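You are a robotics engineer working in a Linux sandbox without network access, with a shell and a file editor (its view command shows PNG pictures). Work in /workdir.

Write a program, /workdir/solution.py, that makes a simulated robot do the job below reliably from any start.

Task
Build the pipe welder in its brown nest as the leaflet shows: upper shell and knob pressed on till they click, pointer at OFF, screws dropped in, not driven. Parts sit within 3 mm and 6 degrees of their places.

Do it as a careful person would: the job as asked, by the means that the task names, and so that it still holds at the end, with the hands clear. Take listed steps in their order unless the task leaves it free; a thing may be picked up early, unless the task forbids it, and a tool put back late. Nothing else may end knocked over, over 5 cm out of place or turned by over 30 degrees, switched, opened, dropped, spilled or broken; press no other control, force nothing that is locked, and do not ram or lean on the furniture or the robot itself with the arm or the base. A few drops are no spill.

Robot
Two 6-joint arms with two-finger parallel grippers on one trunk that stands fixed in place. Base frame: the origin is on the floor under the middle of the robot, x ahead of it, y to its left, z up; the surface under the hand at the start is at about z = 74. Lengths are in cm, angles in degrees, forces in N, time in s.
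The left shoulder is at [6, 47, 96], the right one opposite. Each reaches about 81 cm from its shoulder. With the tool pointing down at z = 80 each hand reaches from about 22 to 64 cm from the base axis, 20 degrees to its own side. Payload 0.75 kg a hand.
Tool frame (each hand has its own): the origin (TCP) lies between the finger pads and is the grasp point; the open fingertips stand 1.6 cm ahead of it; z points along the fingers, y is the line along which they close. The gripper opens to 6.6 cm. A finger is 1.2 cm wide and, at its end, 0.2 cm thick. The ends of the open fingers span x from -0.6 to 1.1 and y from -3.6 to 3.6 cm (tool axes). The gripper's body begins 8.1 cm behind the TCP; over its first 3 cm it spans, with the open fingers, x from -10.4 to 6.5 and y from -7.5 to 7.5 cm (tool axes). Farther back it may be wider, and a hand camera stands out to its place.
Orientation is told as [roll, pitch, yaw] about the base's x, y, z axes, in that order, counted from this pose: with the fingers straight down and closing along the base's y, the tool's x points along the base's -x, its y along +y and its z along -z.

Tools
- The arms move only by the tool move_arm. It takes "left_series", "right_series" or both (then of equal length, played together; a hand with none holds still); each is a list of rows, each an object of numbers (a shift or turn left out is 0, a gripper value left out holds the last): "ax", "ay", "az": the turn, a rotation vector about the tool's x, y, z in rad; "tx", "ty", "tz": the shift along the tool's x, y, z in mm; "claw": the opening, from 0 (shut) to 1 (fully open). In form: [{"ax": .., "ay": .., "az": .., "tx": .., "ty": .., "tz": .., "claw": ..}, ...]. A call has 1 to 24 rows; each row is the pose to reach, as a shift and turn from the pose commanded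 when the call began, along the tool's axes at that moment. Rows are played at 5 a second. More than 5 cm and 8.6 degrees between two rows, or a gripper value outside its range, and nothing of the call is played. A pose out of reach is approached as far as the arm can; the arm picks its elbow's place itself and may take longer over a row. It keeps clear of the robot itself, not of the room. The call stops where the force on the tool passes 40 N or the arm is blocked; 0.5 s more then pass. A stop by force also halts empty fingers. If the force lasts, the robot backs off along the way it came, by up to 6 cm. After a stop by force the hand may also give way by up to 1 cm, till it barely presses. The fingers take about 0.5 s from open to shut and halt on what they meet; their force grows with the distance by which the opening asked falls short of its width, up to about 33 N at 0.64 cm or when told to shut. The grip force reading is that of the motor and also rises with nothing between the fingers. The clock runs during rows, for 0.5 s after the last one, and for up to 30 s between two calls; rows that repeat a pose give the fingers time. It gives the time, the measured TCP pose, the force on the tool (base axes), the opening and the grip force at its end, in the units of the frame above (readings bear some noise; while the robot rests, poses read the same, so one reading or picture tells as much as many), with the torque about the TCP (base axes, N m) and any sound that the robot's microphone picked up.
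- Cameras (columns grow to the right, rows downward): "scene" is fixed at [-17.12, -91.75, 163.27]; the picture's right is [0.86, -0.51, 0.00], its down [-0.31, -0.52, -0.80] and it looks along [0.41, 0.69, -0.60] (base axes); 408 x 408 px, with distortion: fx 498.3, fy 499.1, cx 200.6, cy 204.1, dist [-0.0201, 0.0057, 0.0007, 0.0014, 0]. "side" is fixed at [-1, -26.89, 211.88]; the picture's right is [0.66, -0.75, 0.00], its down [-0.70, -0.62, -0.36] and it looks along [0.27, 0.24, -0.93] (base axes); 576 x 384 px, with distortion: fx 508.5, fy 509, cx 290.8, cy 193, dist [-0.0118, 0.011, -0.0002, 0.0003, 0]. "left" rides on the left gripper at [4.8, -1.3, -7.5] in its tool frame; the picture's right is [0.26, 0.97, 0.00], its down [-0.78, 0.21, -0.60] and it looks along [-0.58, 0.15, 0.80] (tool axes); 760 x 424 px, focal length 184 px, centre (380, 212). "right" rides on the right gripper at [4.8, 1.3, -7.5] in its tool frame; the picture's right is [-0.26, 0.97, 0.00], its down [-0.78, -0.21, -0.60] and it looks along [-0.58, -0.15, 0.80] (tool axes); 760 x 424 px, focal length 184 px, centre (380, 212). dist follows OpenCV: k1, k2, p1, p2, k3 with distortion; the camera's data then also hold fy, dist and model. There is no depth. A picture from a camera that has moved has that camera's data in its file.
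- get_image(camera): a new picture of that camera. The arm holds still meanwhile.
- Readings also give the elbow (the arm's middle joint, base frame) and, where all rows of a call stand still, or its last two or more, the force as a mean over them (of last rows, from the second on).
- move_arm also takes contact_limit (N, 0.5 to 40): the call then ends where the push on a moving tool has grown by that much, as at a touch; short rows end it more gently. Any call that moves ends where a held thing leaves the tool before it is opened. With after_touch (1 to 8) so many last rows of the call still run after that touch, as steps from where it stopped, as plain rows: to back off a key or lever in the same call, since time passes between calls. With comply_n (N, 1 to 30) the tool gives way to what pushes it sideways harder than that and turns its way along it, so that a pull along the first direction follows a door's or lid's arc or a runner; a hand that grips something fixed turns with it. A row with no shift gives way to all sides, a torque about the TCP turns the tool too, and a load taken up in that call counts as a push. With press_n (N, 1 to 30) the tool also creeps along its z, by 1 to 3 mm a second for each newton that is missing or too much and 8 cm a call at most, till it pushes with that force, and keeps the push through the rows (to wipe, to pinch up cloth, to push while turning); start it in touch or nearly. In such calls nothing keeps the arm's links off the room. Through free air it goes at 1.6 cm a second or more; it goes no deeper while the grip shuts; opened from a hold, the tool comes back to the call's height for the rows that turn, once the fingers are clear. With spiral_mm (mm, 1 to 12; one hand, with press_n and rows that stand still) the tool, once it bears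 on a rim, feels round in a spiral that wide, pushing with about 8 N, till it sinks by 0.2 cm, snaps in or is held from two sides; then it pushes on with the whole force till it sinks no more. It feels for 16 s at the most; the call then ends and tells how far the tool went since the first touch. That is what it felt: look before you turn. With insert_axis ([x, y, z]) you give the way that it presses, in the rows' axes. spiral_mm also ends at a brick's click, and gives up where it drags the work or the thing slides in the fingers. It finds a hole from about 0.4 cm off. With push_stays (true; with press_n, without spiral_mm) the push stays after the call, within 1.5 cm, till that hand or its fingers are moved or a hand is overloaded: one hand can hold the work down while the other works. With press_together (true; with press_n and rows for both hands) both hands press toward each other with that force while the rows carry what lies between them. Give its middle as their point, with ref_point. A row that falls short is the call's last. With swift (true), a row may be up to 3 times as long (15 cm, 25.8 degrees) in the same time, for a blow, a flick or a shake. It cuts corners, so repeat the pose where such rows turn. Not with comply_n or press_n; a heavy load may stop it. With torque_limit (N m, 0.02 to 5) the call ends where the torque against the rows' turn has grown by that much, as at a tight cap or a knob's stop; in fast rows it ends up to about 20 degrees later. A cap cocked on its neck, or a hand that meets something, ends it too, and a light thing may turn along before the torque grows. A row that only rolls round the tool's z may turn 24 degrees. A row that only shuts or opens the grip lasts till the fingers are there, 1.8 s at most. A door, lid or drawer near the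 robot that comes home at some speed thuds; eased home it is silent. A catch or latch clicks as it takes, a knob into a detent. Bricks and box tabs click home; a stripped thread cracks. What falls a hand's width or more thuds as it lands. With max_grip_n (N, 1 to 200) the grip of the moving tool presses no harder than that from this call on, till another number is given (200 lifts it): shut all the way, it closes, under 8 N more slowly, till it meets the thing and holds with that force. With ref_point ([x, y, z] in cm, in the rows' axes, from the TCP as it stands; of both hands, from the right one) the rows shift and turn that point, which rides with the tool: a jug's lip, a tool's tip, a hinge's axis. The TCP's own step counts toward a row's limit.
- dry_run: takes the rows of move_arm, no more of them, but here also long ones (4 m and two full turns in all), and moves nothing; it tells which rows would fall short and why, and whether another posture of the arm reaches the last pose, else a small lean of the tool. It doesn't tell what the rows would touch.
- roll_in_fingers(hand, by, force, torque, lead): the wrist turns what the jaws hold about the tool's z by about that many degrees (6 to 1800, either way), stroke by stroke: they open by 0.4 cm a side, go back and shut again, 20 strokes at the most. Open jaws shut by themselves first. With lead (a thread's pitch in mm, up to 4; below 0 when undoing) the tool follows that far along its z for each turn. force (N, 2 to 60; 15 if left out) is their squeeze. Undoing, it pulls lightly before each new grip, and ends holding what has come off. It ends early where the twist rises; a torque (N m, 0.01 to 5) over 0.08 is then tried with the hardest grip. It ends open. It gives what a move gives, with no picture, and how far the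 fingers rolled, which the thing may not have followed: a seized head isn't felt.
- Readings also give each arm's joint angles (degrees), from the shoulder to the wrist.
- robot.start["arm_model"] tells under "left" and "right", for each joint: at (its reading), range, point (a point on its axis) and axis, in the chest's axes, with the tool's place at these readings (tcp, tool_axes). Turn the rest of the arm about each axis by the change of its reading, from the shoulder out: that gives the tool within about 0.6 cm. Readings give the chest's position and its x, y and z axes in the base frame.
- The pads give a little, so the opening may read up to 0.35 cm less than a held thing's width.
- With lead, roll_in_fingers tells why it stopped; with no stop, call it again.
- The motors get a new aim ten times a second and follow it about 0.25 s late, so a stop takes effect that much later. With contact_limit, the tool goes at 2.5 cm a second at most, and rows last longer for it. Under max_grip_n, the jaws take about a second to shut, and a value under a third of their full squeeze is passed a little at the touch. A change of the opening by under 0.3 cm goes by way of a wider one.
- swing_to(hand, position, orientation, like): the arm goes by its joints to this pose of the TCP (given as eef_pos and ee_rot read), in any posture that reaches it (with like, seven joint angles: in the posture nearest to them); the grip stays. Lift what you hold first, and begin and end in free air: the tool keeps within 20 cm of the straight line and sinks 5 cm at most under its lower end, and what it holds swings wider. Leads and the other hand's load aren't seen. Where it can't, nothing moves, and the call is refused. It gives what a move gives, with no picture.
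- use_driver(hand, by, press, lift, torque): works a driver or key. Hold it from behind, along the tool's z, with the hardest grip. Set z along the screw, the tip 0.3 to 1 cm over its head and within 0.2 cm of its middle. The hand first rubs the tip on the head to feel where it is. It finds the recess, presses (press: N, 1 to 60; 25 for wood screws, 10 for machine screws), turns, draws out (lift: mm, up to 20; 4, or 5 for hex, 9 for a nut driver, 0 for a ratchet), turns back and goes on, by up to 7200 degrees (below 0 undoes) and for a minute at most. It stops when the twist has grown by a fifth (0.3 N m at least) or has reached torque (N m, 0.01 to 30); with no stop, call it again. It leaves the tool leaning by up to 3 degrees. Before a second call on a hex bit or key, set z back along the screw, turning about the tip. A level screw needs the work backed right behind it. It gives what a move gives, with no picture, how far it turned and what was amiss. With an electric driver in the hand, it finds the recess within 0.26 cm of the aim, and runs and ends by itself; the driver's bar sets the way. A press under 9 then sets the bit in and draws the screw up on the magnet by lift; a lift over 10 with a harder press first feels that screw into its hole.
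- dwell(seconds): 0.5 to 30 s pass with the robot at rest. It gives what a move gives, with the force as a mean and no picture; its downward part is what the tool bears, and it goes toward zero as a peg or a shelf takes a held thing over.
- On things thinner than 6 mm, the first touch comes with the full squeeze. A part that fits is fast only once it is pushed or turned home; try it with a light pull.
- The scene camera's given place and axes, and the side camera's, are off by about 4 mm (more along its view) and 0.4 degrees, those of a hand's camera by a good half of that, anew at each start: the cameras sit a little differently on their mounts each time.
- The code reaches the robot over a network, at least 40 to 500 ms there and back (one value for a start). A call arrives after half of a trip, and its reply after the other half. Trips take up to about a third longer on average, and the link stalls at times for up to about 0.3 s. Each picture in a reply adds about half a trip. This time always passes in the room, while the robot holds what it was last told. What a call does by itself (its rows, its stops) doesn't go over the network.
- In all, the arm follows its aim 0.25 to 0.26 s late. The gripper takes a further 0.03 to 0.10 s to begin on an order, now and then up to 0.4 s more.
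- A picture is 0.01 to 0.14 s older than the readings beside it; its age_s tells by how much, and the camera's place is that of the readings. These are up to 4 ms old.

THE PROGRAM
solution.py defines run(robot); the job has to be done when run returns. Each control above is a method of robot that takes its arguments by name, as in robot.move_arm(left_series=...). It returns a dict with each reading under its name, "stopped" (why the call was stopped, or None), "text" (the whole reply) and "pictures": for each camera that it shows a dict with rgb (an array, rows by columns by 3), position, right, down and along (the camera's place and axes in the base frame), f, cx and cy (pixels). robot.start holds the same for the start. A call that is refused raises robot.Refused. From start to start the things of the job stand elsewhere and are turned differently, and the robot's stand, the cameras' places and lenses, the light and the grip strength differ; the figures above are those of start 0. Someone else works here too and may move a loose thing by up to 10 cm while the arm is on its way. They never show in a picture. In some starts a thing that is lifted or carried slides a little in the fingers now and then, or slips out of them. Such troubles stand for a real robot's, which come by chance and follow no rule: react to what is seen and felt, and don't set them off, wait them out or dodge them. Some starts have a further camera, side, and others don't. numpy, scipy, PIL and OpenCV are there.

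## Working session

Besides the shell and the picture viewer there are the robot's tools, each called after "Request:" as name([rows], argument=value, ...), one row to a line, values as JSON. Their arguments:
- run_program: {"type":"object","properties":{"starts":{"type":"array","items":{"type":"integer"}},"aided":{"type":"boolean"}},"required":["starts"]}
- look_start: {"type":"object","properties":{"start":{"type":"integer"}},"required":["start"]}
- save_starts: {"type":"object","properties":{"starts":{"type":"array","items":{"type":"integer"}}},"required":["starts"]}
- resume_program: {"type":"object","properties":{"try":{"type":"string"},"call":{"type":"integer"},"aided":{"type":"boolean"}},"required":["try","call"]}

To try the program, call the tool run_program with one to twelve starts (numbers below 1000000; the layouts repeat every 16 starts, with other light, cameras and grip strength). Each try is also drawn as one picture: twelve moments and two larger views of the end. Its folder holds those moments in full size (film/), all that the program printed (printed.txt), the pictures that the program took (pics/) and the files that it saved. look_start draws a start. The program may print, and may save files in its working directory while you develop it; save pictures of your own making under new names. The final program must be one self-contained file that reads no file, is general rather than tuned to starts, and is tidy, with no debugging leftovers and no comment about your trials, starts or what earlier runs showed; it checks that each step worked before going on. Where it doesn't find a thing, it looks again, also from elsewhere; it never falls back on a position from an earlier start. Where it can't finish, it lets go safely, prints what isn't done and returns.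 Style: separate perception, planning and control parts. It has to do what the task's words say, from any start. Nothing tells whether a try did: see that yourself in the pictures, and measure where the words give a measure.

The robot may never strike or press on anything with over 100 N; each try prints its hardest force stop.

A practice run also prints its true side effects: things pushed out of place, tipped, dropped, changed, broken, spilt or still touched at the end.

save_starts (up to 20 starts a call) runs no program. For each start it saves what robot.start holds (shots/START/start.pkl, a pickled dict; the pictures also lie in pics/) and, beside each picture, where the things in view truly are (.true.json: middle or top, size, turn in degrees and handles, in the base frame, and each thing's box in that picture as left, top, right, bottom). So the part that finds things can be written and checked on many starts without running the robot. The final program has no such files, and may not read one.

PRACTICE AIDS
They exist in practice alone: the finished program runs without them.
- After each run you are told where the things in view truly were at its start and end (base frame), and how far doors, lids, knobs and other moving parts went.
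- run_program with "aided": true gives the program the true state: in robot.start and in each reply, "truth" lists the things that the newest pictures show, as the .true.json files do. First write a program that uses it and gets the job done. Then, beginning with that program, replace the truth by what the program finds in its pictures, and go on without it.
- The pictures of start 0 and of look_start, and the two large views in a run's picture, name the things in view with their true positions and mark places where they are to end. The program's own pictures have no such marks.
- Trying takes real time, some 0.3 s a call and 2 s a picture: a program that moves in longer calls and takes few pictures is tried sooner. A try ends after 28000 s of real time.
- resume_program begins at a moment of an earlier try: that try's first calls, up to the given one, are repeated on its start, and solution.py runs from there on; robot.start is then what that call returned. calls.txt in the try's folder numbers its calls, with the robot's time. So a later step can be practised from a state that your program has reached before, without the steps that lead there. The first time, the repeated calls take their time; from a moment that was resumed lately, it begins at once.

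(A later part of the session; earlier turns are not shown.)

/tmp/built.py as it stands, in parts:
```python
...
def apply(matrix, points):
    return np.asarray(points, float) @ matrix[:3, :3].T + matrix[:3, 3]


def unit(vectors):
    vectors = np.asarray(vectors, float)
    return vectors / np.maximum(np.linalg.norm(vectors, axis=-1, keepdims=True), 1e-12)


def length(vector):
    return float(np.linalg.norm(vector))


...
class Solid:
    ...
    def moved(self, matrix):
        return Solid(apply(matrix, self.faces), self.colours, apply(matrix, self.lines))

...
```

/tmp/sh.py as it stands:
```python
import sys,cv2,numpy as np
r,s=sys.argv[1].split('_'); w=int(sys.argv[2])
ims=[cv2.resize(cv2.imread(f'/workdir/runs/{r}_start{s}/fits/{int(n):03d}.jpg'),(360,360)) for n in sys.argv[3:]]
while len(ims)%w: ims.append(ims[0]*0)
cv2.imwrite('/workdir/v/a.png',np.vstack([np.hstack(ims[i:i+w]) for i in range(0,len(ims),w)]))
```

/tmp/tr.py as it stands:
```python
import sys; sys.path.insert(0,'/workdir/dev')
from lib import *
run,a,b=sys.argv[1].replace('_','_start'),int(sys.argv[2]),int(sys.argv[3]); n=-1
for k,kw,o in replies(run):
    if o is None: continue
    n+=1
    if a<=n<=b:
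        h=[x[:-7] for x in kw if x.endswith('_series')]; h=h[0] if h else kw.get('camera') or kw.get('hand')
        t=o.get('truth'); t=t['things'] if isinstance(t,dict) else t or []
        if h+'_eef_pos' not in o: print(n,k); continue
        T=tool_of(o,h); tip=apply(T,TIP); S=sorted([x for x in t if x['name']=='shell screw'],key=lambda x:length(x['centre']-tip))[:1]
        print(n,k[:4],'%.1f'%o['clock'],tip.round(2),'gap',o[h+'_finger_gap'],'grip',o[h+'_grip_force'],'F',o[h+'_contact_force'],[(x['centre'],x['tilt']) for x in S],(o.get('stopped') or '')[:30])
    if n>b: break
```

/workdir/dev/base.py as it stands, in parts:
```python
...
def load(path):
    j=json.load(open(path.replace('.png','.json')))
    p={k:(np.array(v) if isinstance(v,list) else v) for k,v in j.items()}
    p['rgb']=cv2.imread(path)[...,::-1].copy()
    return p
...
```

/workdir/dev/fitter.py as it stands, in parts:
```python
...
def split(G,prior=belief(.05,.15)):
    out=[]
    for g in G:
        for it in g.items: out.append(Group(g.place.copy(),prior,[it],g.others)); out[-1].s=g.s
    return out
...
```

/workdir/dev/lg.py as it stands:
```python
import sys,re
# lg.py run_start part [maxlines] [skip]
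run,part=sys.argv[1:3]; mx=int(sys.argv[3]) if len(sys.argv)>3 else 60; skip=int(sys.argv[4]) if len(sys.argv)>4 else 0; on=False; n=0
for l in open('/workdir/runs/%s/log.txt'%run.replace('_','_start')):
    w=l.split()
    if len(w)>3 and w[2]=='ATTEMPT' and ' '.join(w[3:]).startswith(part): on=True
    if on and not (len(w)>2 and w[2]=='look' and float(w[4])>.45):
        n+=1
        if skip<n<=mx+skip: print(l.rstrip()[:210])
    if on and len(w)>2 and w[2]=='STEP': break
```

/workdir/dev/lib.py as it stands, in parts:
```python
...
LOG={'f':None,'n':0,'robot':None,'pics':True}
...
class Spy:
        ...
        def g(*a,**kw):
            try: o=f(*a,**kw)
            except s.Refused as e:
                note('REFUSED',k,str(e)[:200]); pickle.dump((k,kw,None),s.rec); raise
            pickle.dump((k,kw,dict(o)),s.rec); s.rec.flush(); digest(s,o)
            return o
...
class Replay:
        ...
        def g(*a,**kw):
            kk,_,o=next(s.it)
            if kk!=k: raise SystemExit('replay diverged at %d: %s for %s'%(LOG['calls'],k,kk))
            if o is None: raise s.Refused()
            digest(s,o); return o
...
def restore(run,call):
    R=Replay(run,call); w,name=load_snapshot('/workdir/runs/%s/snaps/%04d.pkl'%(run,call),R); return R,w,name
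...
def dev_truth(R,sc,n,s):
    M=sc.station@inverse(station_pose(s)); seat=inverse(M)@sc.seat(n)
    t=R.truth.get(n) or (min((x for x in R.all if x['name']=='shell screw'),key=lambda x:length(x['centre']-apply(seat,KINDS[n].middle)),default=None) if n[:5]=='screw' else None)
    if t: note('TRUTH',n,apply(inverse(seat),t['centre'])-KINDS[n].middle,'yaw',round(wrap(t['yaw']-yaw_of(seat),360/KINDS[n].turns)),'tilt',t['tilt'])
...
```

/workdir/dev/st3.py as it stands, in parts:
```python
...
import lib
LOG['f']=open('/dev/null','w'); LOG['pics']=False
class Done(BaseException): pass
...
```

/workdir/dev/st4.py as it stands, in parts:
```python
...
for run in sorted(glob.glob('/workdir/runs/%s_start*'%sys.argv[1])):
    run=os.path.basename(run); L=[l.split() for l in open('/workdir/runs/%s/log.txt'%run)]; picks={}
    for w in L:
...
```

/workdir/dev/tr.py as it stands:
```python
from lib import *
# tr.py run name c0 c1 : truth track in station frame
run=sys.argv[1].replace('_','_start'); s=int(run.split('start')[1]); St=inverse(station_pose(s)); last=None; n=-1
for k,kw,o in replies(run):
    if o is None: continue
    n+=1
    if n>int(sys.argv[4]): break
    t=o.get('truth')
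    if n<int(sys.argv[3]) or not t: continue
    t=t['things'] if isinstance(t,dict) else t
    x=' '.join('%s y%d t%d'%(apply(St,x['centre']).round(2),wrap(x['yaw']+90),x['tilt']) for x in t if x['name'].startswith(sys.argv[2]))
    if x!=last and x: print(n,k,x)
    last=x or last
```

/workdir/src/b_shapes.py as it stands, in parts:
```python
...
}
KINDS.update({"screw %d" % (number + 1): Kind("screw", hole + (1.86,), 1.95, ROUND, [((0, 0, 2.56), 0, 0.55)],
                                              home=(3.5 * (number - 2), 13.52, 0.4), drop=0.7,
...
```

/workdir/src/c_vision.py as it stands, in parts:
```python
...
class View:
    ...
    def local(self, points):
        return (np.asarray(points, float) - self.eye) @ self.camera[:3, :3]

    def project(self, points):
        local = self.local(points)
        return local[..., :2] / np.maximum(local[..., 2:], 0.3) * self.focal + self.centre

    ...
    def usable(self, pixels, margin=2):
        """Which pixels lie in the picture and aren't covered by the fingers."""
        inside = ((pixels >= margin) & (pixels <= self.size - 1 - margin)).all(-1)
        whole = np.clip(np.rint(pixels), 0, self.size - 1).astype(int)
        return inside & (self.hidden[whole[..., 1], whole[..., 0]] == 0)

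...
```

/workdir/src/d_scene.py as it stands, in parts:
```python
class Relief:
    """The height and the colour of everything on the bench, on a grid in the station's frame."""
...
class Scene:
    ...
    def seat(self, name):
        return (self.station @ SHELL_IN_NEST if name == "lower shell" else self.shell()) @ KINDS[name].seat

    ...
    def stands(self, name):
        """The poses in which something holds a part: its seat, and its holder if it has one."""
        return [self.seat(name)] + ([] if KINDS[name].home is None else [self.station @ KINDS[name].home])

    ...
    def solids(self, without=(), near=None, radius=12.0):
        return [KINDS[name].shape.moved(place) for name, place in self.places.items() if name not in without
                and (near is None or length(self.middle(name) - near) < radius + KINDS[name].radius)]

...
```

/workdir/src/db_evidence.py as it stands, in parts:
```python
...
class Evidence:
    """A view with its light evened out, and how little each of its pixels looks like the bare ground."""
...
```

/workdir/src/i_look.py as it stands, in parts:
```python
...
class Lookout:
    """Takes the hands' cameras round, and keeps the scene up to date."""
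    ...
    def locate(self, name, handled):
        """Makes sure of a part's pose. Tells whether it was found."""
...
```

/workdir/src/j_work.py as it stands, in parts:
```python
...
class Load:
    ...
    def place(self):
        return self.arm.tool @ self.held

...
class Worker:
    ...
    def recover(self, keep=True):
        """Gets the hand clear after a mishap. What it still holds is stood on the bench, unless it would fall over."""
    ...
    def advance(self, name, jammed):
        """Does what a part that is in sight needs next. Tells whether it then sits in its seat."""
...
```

View /workdir/v/a.png

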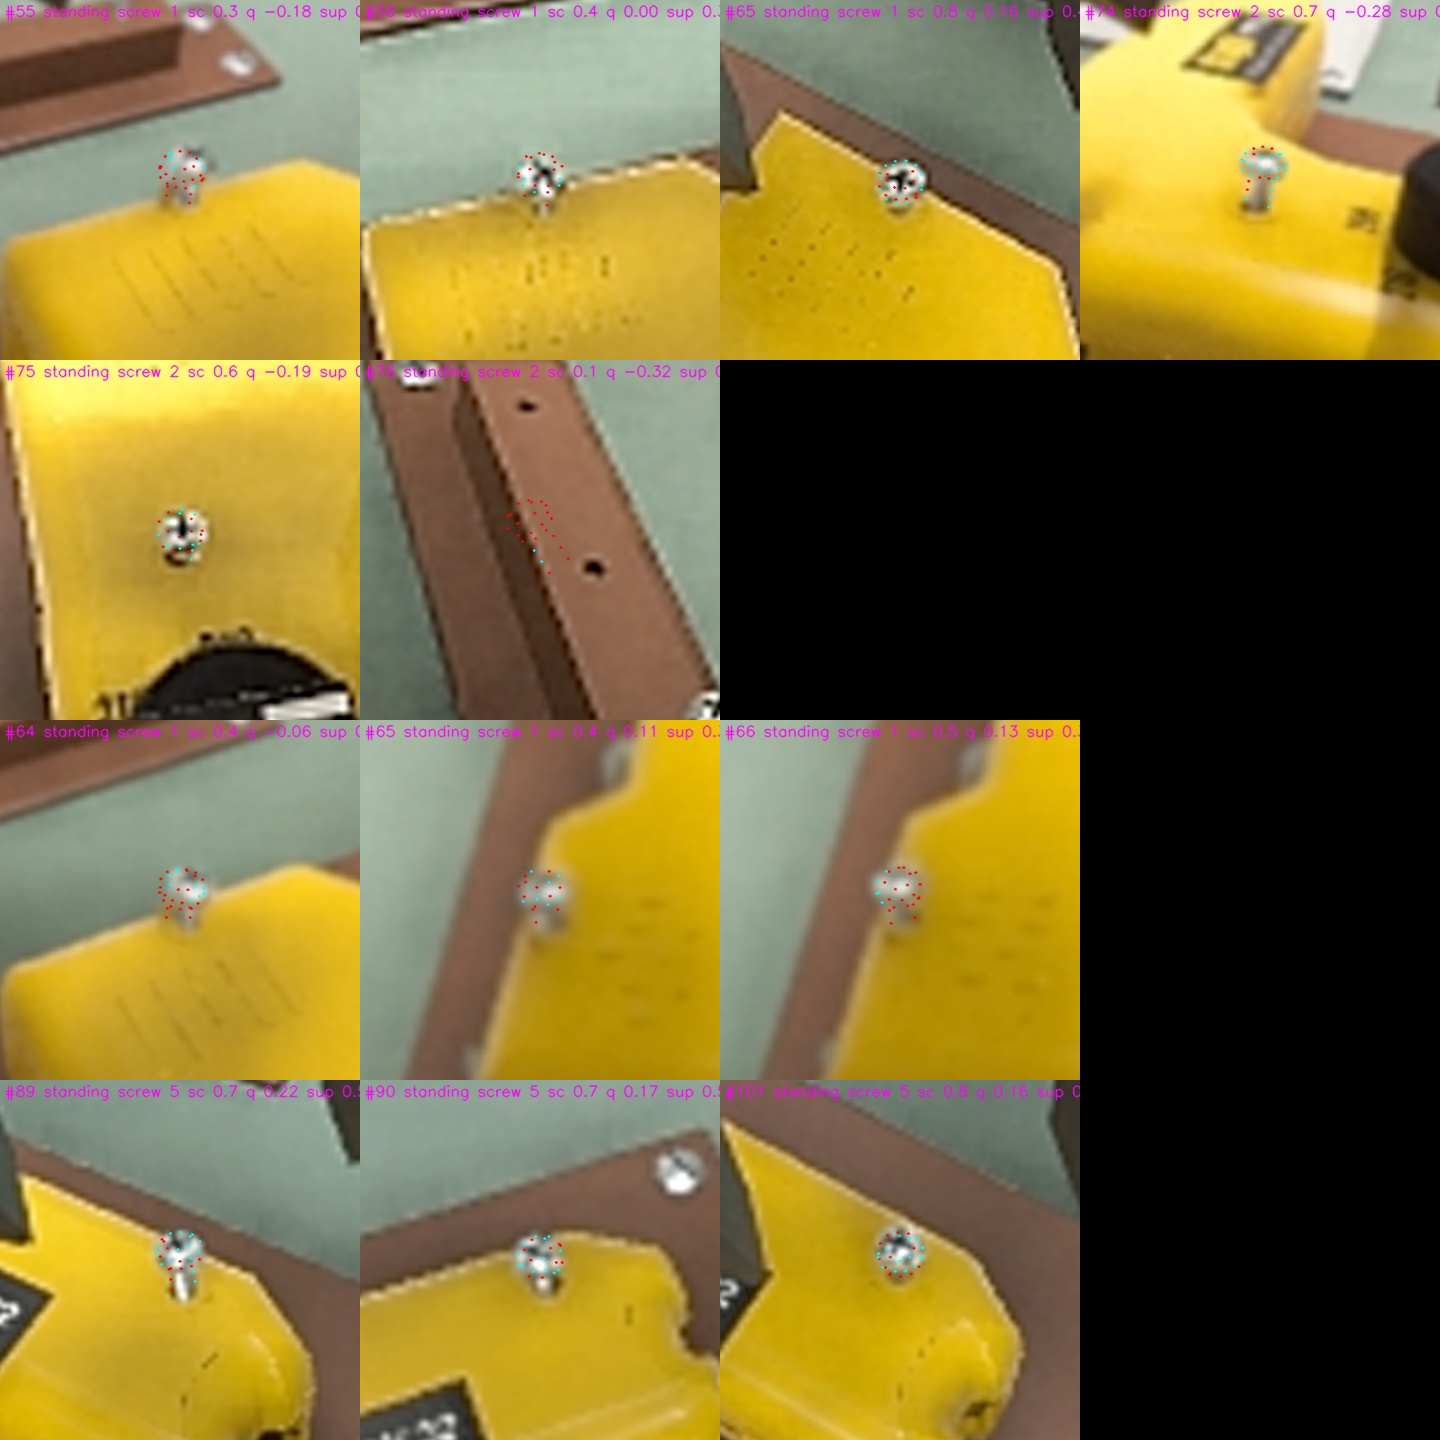

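```bash
cd /workdir/dev && cat > t_head.py <<'E'
from lib import *
import lib, pickle
LOG['f']=open('/dev/null','w'); LOG['pics']=False
class Done(BaseException): pass
out=[]; ctx={}
def standing(k,name,views,place):
    sc=k.scene
    t=ctx['R'].last.get('truth') if hasattr(ctx['R'],'last') else None
    t=k.active.reply.get('truth'); t=t['things'] if isinstance(t,dict) else t
    S=[np.array(x['centre']) for x in t if x['name']=='shell screw']
    names=['screw %d'%i for i in range(1,6)]
    ground=Relief(sc.station,[(BENCH_TOP+STATION).moved(sc.station)]+sc.solids(names))
    for v in views:
        ev=Evidence(v,ground)
        for n in names:
            for where,p in zip(('seat','rack'),sc.stands(n)):
                head=apply(p,[0,0,2.6]); px=v.project(head)
                if length(head-v.eye)>(24 if n==name else 19) or not v.usable(px[None]).all() or v.local(head)[2]<4: continue
                if n!=name and (where=='rack')!=(length(place[:3,3]-sc.seat(name)[:3,3])>3): continue
                occ=any(length(s-apply(p,[0,0,1.33]))<0.5 for s in S) or (where=='seat' and n in sc.seated) or (where=='rack' and n>name)
                ray=unit(head-v.eye); a=unit(np.cross(ray,UP)); b=np.cross(ray,a); g=np.arange(-.6,.61,.05)
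                P=v.project(head+g[:,None,None]*b+g[None,:,None]*a).astype(np.float32)
                if not v.usable(P[8:17,8:17].reshape(-1,2)).all(): continue
                f=lambda im:cv2.remap(im.astype(np.float32),P[...,0],P[...,1],cv2.INTER_LINEAR)
                out.append(dict(run=ctx['run'],own=n==name,n=n,where=where,occ=occ,rgb=f(ev.rgb),raw=f(v.rgb),sur=f(ev.surprise)))
    raise Done
Lookout.standing=standing
for run in sys.argv[2:]:
    run=run.replace('_','_start')
    for l in open('/workdir/runs/%s/log.txt'%run):
        w=l.split()
        if len(w)>3 and w[2]=='ATTEMPT' and w[3]=='screw' and int(w[5])<3:
            try:
                R,wk,name=restore(run,int(w[1][1:])); ctx.update(R=R,run=run[-2:]+' c'+w[1])
                if wk.upset: wk.recover()
                if wk.load is None: wk.lookout.locate(name,int(w[5])>0)
                wk.advance(name,False)
            except (Mishap,SystemExit,StopIteration,Done) as e: pass
pickle.dump(out,open(sys.argv[1],'wb')); print(len(out))
E
(SRC=/workdir/bak/src_031 timeout 500 python t_head.py /tmp/h1.pkl 031_44 031_45 031_46 031_47 031_48 031_49 2>&1 | tail -3 &
SRC=/workdir/bak/src_031 timeout 500 python t_head.py /tmp/h2.pkl 031_50 031_52 031_53 031_54 031_55 2>&1 | tail -3; wait)
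```

```text
    t=ctx['R'].last.get('truth') if hasattr(ctx['R'],'last') else None
      ^^^^^^^^^^^^^^^^^
AttributeError: 'function' object has no attribute 'get'
    t=ctx['R'].last.get('truth') if hasattr(ctx['R'],'last') else None
      ^^^^^^^^^^^^^^^^^
AttributeError: 'function' object has no attribute 'get'
```

```bash
cd /workdir/dev && sed -i "/ctx\['R'\].last/d" t_head.py
(SRC=/workdir/bak/src_031 timeout 500 python t_head.py /tmp/h1.pkl 031_44 031_45 031_46 031_47 031_48 031_49 2>&1 | tail -3 &
SRC=/workdir/bak/src_031 timeout 500 python t_head.py /tmp/h2.pkl 031_50 031_52 031_53 031_54 031_55 2>&1 | tail -3; wait)
```

```text
161
158
```

```bash
cd /workdir/dev && cat > /tmp/hd.py <<'E'
import pickle,numpy as np,cv2
D=pickle.load(open('/tmp/h1.pkl','rb'))+pickle.load(open('/tmp/h2.pkl','rb'))
g=np.arange(-.6,.61,.05); r=np.hypot(*np.meshgrid(g,g))
def sc(d):
    rgb=d['rgb']; sat=np.ptp(rgb,axis=-1)/(rgb.max(-1)+20)
    v=np.clip((0.42-sat)/0.2,0,1)*(rgb.max(-1)>70)*np.clip(d['sur']/0.25,0,1)
    m=cv2.filter2D(v.astype(np.float32),-1,((r<0.21)/(r<0.21).sum())[8:17,8:17].astype(np.float32))
    return m[r<0.16].max()
for w in('seat','rack'):
  for o in(True,False):
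    s=np.array(sorted(sc(d) for d in D if d['where']==w and d['occ']==o)); print(w,o,len(s),s[:8].round(2),s[-8:].round(2))
S=[d for d in D if d['where']=='seat']
P=sorted([d for d in S if d['occ']],key=sc)[:24]+sorted([d for d in S if not d['occ']],key=sc)[::-1][:24]
ims=[]
for d in P:
    im=cv2.resize(np.clip(d['raw'],0,255).astype(np.uint8)[...,::-1],(125,125),interpolation=cv2.INTER_CUBIC).copy()
    cv2.putText(im,'%s %s %.2f'%(d['run'][:2],d['n'][-1]+'*'*d['own'],sc(d)),(2,12),0,.42,(255,0,255),1); ims.append(im)
cv2.imwrite('/workdir/v/a.png',np.vstack([np.hstack(ims[i:i+8]) for i in range(0,48,8)]))
E
python /tmp/hd.py
```

```text
seat True 77 [0.46 0.6  0.63 0.67 0.68 0.68 0.69 0.73] [1. 1. 1. 1. 1. 1. 1. 1.]
seat False 107 [0. 0. 0. 0. 0. 0. 0. 0.] [0.97 0.98 0.98 0.98 0.98 0.99 1.   1.  ]
rack True 53 [0.81 0.85 0.86 0.88 0.89 0.92 0.93 0.94] [1. 1. 1. 1. 1. 1. 1. 1.]
rack False 82 [0. 0. 0. 0. 0. 0. 0. 0.] [1. 1. 1. 1. 1. 1. 1. 1.]
```

View /workdir/v/a.png

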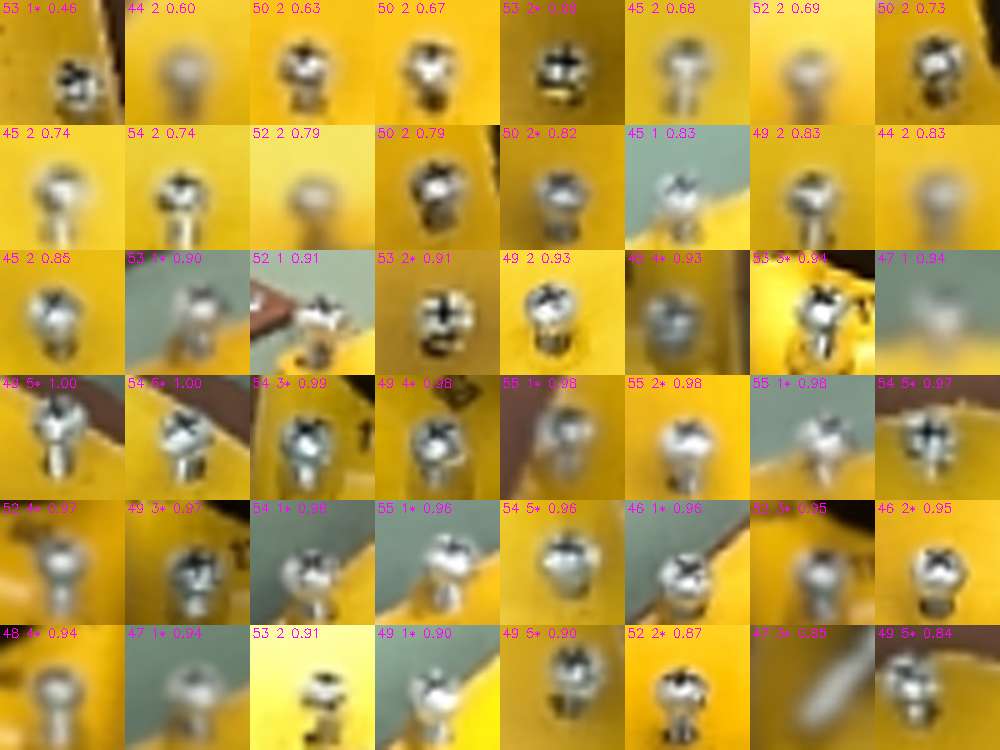

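```bash
cd /workdir/dev && sed -i "s/^P=.*/P=sorted([d for d in S if not d['occ']],key=sc)[::-1][24:56]+sorted([d for d in D if d['where']=='rack' and not d['occ']],key=sc)[::-1][:16]/" /tmp/hd.py && python /tmp/hd.py >/dev/null
```

```text
(no output)
```

View /workdir/v/a.png

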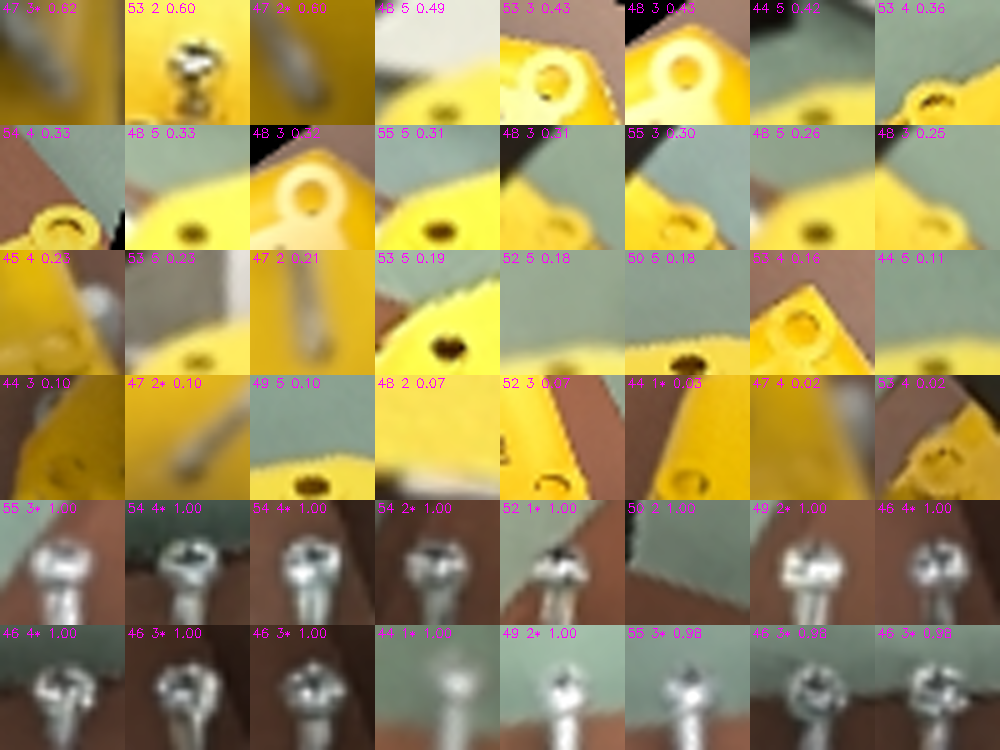

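```bash
cd /workdir && for c in 347 369 385 404 419 435; do python /tmp/tr.py 031_55 $c $c | cut -c1-150; done; python /tmp/sh.py 031_55 4 55 57 59 64 67 70 60 62; grep -h " hole " runs/031_start*/log.txt | awk '{print $4,$5,$6}' | tr '\n' ';'
```

```text
347 move 572.4 [38.55 -1.03 80.66] gap 0.45 grip 10.7 F [-1.3, 4.5, 5.5] [([39.2, 0.1, 80.1], 5)] 
369 move 598.1 [38.52 -1.26 80.22] gap 0.45 grip 10.8 F [-1.6, 2.5, 4.2] [([39.0, -0.1, 79.7], 11)] 
385 move 614.8 [38.88 -1.3  80.58] gap 0.45 grip 10.9 F [-1.9, 4.7, 5.5] [([39.3, -0.1, 80.1], 16)] 
404 move 637.2 [38.63 -1.5  80.2 ] gap 0.45 grip 11.1 F [-1.0, 1.9, 1.8] [([39.1, -0.3, 79.7], 15)] 
419 move 653.9 [38.71 -1.41 80.22] gap 0.45 grip 11.3 F [-1.7, 2.7, 3.7] [([39.1, -0.3, 79.8], 15)] 
435 move 671.4 [38.68 -1.13 80.2 ] gap 0.45 grip 11.3 F [-1.7, 0.6, 1.9] [([39.1, 0.0, 79.7], 15)] 
[-0.09 0.08] 1.09;[-0.03 -0.18] 1.27;[0.08 -0.16] 1.21;[0.17 -0.24] 0.74;[0.06 -0.18] 1.39;[-0.05 -0.13] 1.37;[-0.03 -0.16] 1.36;[-0.03 -0.21] 0.80;[-0.13 -0.11] 1.21;[-0.08 -0.14] 1.24;[-0.03 -0.09] 1.05;[-0.11 -0.15] 1.51;[0.00 -0.15] 1.17;[0.03 -0.08] 1.40;[0.02 0.20] 0.64;[-0.03 -0.11] 1.03;[-0.13 -0.10] 1.43;[-0.03 -0.05] 0.99;[-0.03 -0.16] 1.12;[0.05 -0.12] 1.39;[-0.37 -0.13] 1.17;[-0.25 -0.19] 1.28;[-0.03 -0.16] 1.48;[0.03 -0.15] 1.44;[0.00 0.01] 0.54;[-0.13 -0.09] 1.24;[-0.05 -0.13] 1.32;[0.05 -0.14] 1.52;[0.13 -0.06] 1.24;[0.00 -0.16] 1.17;[0.11 -0.13] 1.01;[-0.05 -0.11] 0.97;[0.03 -0.19] 1.29;[0.03 -0.16] 1.41;[0.00 -0.17] 1.41;[0.05 -0.13] 0.55;[-0.10 -0.09] 0.92;[-0.04 0.11] 0.80;[-0.05 -0.20] 1.47;[0.03 -0.07] 1.30;[0.08 -0.07] 1.54;[0.23 -0.07] 0.88;[-0.05 -0.15] 1.44;[0.08 -0.11] 1.51;[0.08 -0.16] 1.29;[-0.05 -0.12] 1.15;[0.22 -0.02] 0.90;[-0.05 -0.15] 1.27;[-0.03 -0.53] 1.34;[-0.33 -0.45] 1.32;[-0.33 -0.40] 1.27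;[0.03 -0.55] 1.32;[0.15 -0.39] 1.32;[0.28 -0.51] 1.34;[0.09 -0.45] 1.26;[0.20 -0.67] 1.29;[-0.15 -0.40] 1.31;[-0.15 -0.50] 1.42;[-0.03 -0.62] 1.23;[0.06 -0.48] 1.25;[-0.24 -0.69] 1.19;[0.03 -0.47] 1.31;[-0.28 -0.26] 1.27;[-0.03 -0.67] 1.35;[0.14 -0.32] 1.30;[-0.06 -0.51] 1.40;
```

View /workdir/v/a.png

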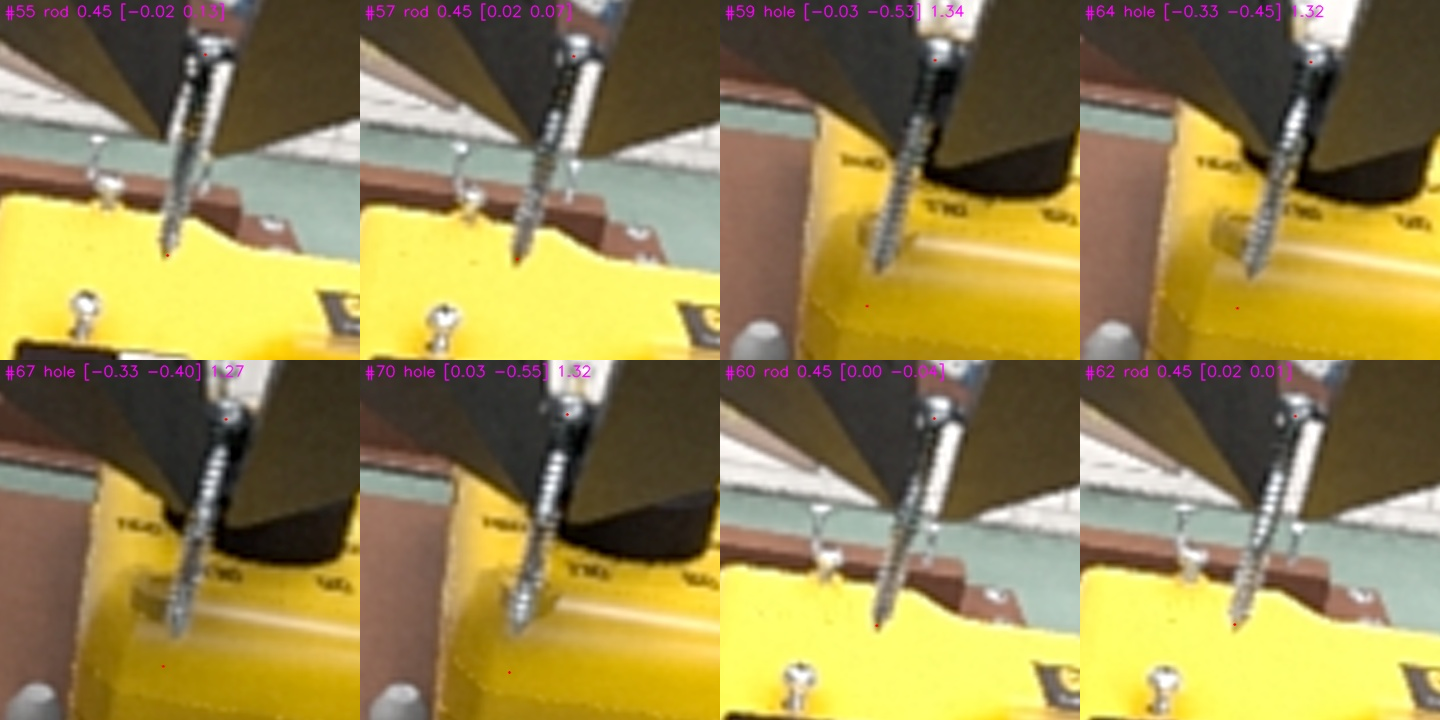

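```bash
cd /workdir && python /tmp/tr.py 031_55 280 290 | cut -c1-150;  python /tmp/tr.py 031_55 306 313 | cut -c1-170; python dev/lg.py 031_44 "screw 1" 8 | cut -c1-140; python dev/lg.py 031_52 "screw 1" 12 | cut -c1-140; sed -n '/^class Relief/,/^def settle/p' src/d_scene.py; grep -n "SCREW_HOLES\|PLAIN_TOP" src/*.py; sed -n '/def _shell\|def shell/,/^$/p' src/b_shapes.py
```

```text
280 move 478.1 [57.46  1.35 76.6 ] gap 1.62 grip 0.2 F [5.5, -4.9, -1.3] [([57.7, 2.0, 75.7], 0)] 
281 move 479.8 [57.49  1.41 76.51] gap 0.5 grip 11.4 F [3.1, -2.9, 0.6] [([57.6, 2.2, 75.8], 4)] 
282 move 481.1 [57.45  1.46 76.53] gap 0.5 grip 14.4 F [12.9, -8.1, -7.0] [([57.6, 2.2, 75.9], 4)] 
283 move 482.0 [57.35  1.63 76.62] gap 0.5 grip 11.5 F [10.4, -9.0, -6.2] [([57.6, 2.2, 75.9], 2)] 
284 move 482.9 [57.36  1.61 76.63] gap 0.48 grip 11.6 F [9.7, -7.6, -3.6] [([57.6, 2.2, 75.9], 2)] 
285 move 483.8 [57.39  1.6  76.7 ] gap 0.48 grip 12.1 F [1.3, 0.0, -5.9] [([57.6, 2.2, 75.9], 2)] 
286 move 484.8 [57.42  1.52 76.82] gap 0.5 grip 12.2 F [3.2, -0.9, -7.8] [([57.6, 2.2, 76.0], 1)] 
287 move 485.7 [57.45  1.54 76.87] gap 0.5 grip 11.7 F [-3.0, 4.3, -9.1] [([57.6, 2.2, 76.0], 1)] 
288 move 486.6 [57.46  1.52 76.92] gap 0.5 grip 11.5 F [1.3, -0.9, -9.8] [([57.6, 2.2, 76.0], 2)] 
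289 move 487.5 [57.44  1.51 76.96] gap 0.5 grip 11.5 F [2.7, -0.8, -12.0] [([57.6, 2.2, 76.0], 2)] 
290 move 488.6 [57.77  0.77 78.93] gap 0.98 grip 0.1 F [3.3, -1.9, -2.6] [([57.6, 2.2, 76.1], 2)] 
306 move 515.1 [57.32  1.74 76.78] gap 1.65 grip 0.2 F [6.7, -6.1, -1.8] [([57.6, 2.2, 76.1], 2)] 
307 move 516.9 [57.28  1.68 76.76] gap 0.5 grip 10.4 F [7.2, -6.5, 0.0] [([57.6, 2.2, 76.1], 2)] 
308 move 518.3 [57.26  1.72 76.78] gap 0.5 grip 11.0 F [14.0, -12.8, -7.4] [([57.6, 2.2, 76.1], 1)] 
309 move 519.2 [57.19  1.86 76.81] gap 0.48 grip 9.9 F [11.7, -10.6, -8.2] [([57.6, 2.2, 76.1], 0)] 
310 move 520.1 [57.1   1.92 76.83] gap 0.45 grip 9.7 F [10.0, -7.9, -8.8] [([57.6, 2.2, 76.1], 1)] 
311 move 521.0 [57.1   1.91 76.84] gap 0.45 grip 9.5 F [5.8, -4.9, -7.7] [([57.6, 2.2, 76.2], 1)] 
312 move 522.4 [57.51  1.48 77.94] gap 0.08 grip 0.1 F [-5.3, 3.4, 0.3] [([57.7, 2.0, 75.7], 0)] stopped in row 1 (left hand): 
313 move 523.5 [57.58  1.36 78.04] gap 0.56 grip 0.1 F [4.4, -4.2, 0.2] [([57.7, 2.0, 75.7], 0)] 
398 c222 ATTEMPT screw 1 0
398 c222 PLAN screw 1 right 0.55 32 0 True 18.38
402 c224 measure screw 1 0.43 40 [0.1 -0.0 0.0|0.0 0.0 0.0] #47
409 c230 near screw 1 1.60 [-0.02 0.04 0.18] -1.30
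411 c231 grip screw 1 0.45 17.20 2.70
413 c233 STOPPED stopped in row 1 (right hand): the force on the tool passed its limit at 40 N (the readings are from after the
413 c233 MISHAP stopped in row 1 (right hand): the force on the tool passed its limit at 40 N (the readings are from after the stop); the co
413 c233 ATTEMPT screw 1 1
348 c200 ATTEMPT screw 1 0
348 c200 PLAN screw 1 left 0.55 32 0 True 18.65
358 c203 measure screw 1 0.43 42 [-0.1 -0.0 -0.0|0.0 -0.0 -0.0] #43
368 c211 near screw 1 1.60 [0.20 -0.24 0.39] -1.50
369 c212 STOPPED stopped in row 1 (left hand): the held thing left the tool; the commanded pose is now the measured one
369 c212 MISHAP stopped in row 1 (left hand): the held thing left the tool; the commanded pose is now the measured one
369 c212 ATTEMPT screw 1 1
381 c219 standing screw 1 sc 0.6 q 0.24 sup 0.34 [0.4 0.2 0.1|-0.2 0.3 0.0] True #44
381 c219 PLAN screw 1 left 0.55 32 0 True 28.94
386 c221 measure screw 1 0.38 42 [0.1 0.2 -0.0|-0.0 0.0 -0.0] #45
394 c228 near screw 1 1.60 [-0.06 -0.02 -0.01] -0.40
396 c229 grip screw 1 0.45 14.60 0.40
class Relief:
    """The height and the colour of everything on the bench, on a grid in the station's frame."""

    CELL = 0.1
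    CORNER = np.array([-62.0, -32.0])
    SIZE = (1240, 760)

    def __init__(self, station, solids):
        self.station, self.to_station = station, inverse(station)
        solid = join(solids).moved(self.to_station)
        self.tops, self.colours = np.r_[0, solid.faces[..., 2].max(1).clip(0)], np.r_[[(0, 0, 0)], solid.colours]
        self.faces = np.zeros(self.SIZE[::-1], np.uint16)
        cells = np.rint((solid.faces[..., :2] - self.CORNER) / self.CELL * 8).astype(np.int32)
        for face in np.argsort(self.tops[1:]):
            cv2.fillConvexPoly(self.faces, cells[face], int(face + 1), cv2.LINE_8, 3)
        self.heights = self.tops.astype(np.float32)[self.faces]
        self._grown = {}

    def picture(self, view):
        """The colours that a view should show (black where they aren't known), and where it shows side walls."""
        lens = np.array([[view.focal[0], 0, view.centre[0]], [0, view.focal[1], view.centre[1]], [0, 0, 1]])
        seen, levels = np.zeros(view.hidden.shape, np.uint16), np.zeros(view.hidden.shape, np.float32)
        for level in np.arange(0, min(self.tops.max(), 6.0), 0.2):
            plane = np.c_[self.station[:3, :2] * self.CELL, apply(self.station, np.r_[self.CORNER, level]) - view.eye]
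            faces = cv2.warpPerspective(self.faces, lens @ view.camera[:3, :3].T @ plane, tuple(map(int, view.size)),
                                        flags=cv2.INTER_NEAREST)
            hit = (self.tops > level - 0.05)[faces]
            seen[hit], levels[hit] = faces[hit], level
        seen[view.rays(view.pixels())[..., 2] > -0.2] = 0
        return self.colours.astype(np.float32)[seen], self.tops[seen] > levels + 0.18

    def height(self, points, margin):
        """The greatest height within a margin round each point, and the points' own heights."""
        if margin not in self._grown:
            size = 2 * int(round(margin / self.CELL)) + 1
            disc = cv2.getStructuringElement(cv2.MORPH_ELLIPSE if margin < 1 else cv2.MORPH_RECT, (size, size))
            self._grown[margin] = cv2.dilate(self.heights, disc)
        local = apply(self.to_station, points)
        cells = np.clip(np.rint((local[:, :2] - self.CORNER) / self.CELL).astype(int), 0, np.array(self.SIZE) - 1)
        return self._grown[margin][cells[:, 1], cells[:, 0]], local[:, 2]

    def room(self, points, margin):
        """How far some points could sink before one of them met something."""
        below, own = self.height(points, margin)
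        return float((own - below).min())


def settle(kind, place, ground, bias=(0, 0, 0)):
src/b_shapes.py:71:SCREW_HOLES = [(-4.735, 4.935), (-5.17, 0.16), (-6.26, -4.875), (-3.362, -4.995), (5.24, 3.445)]
src/b_shapes.py:73:PLAIN_TOP = (-3.8, 2.7, 3.8)
src/b_shapes.py:106:                + [boss.at(x, y) for x, y in SCREW_HOLES])
src/b_shapes.py:117:                + [decal(circle(*SCREW_HOLES[number], 0.185, 10), top, hole) for number in (1, 4)]
src/b_shapes.py:118:                + [lathe([(0.362, 1.2), (0.362, top + 0.01)], YELLOW, 12).at(*SCREW_HOLES[number])
src/b_shapes.py:271:              for number, hole in enumerate(SCREW_HOLES)})
src/j_work.py:425:        arm, plain = load.arm, apply(self.scene.shell(), PLAIN_TOP)
def shell_wall(layers, notch_z):
    """A shell's wall through (inset, height) layers; its notches reach from the rim to notch_z."""
    points, notched = [], []
    for number, (start, end) in enumerate(zip(SHELL_EDGE, np.roll(SHELL_EDGE, -1, 0))):
        points.append(start)
        notched.append([False])
        if number in NOTCHES:
            axis, *marks = NOTCHES[number]
            points += [start + (end - start) * (mark - start[axis]) / (end[axis] - start[axis]) for mark in marks]
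            notched += [[False, True], [True, False]]
    repeats, cut = [len(marks) for marks in notched], np.concatenate(notched)
    return loft([(np.repeat(inset(np.array(points), depth), repeats, 0), np.where(cut & rim, notch_z, z))
                 for depth, z, rim in layers], YELLOW, caps=False)
```

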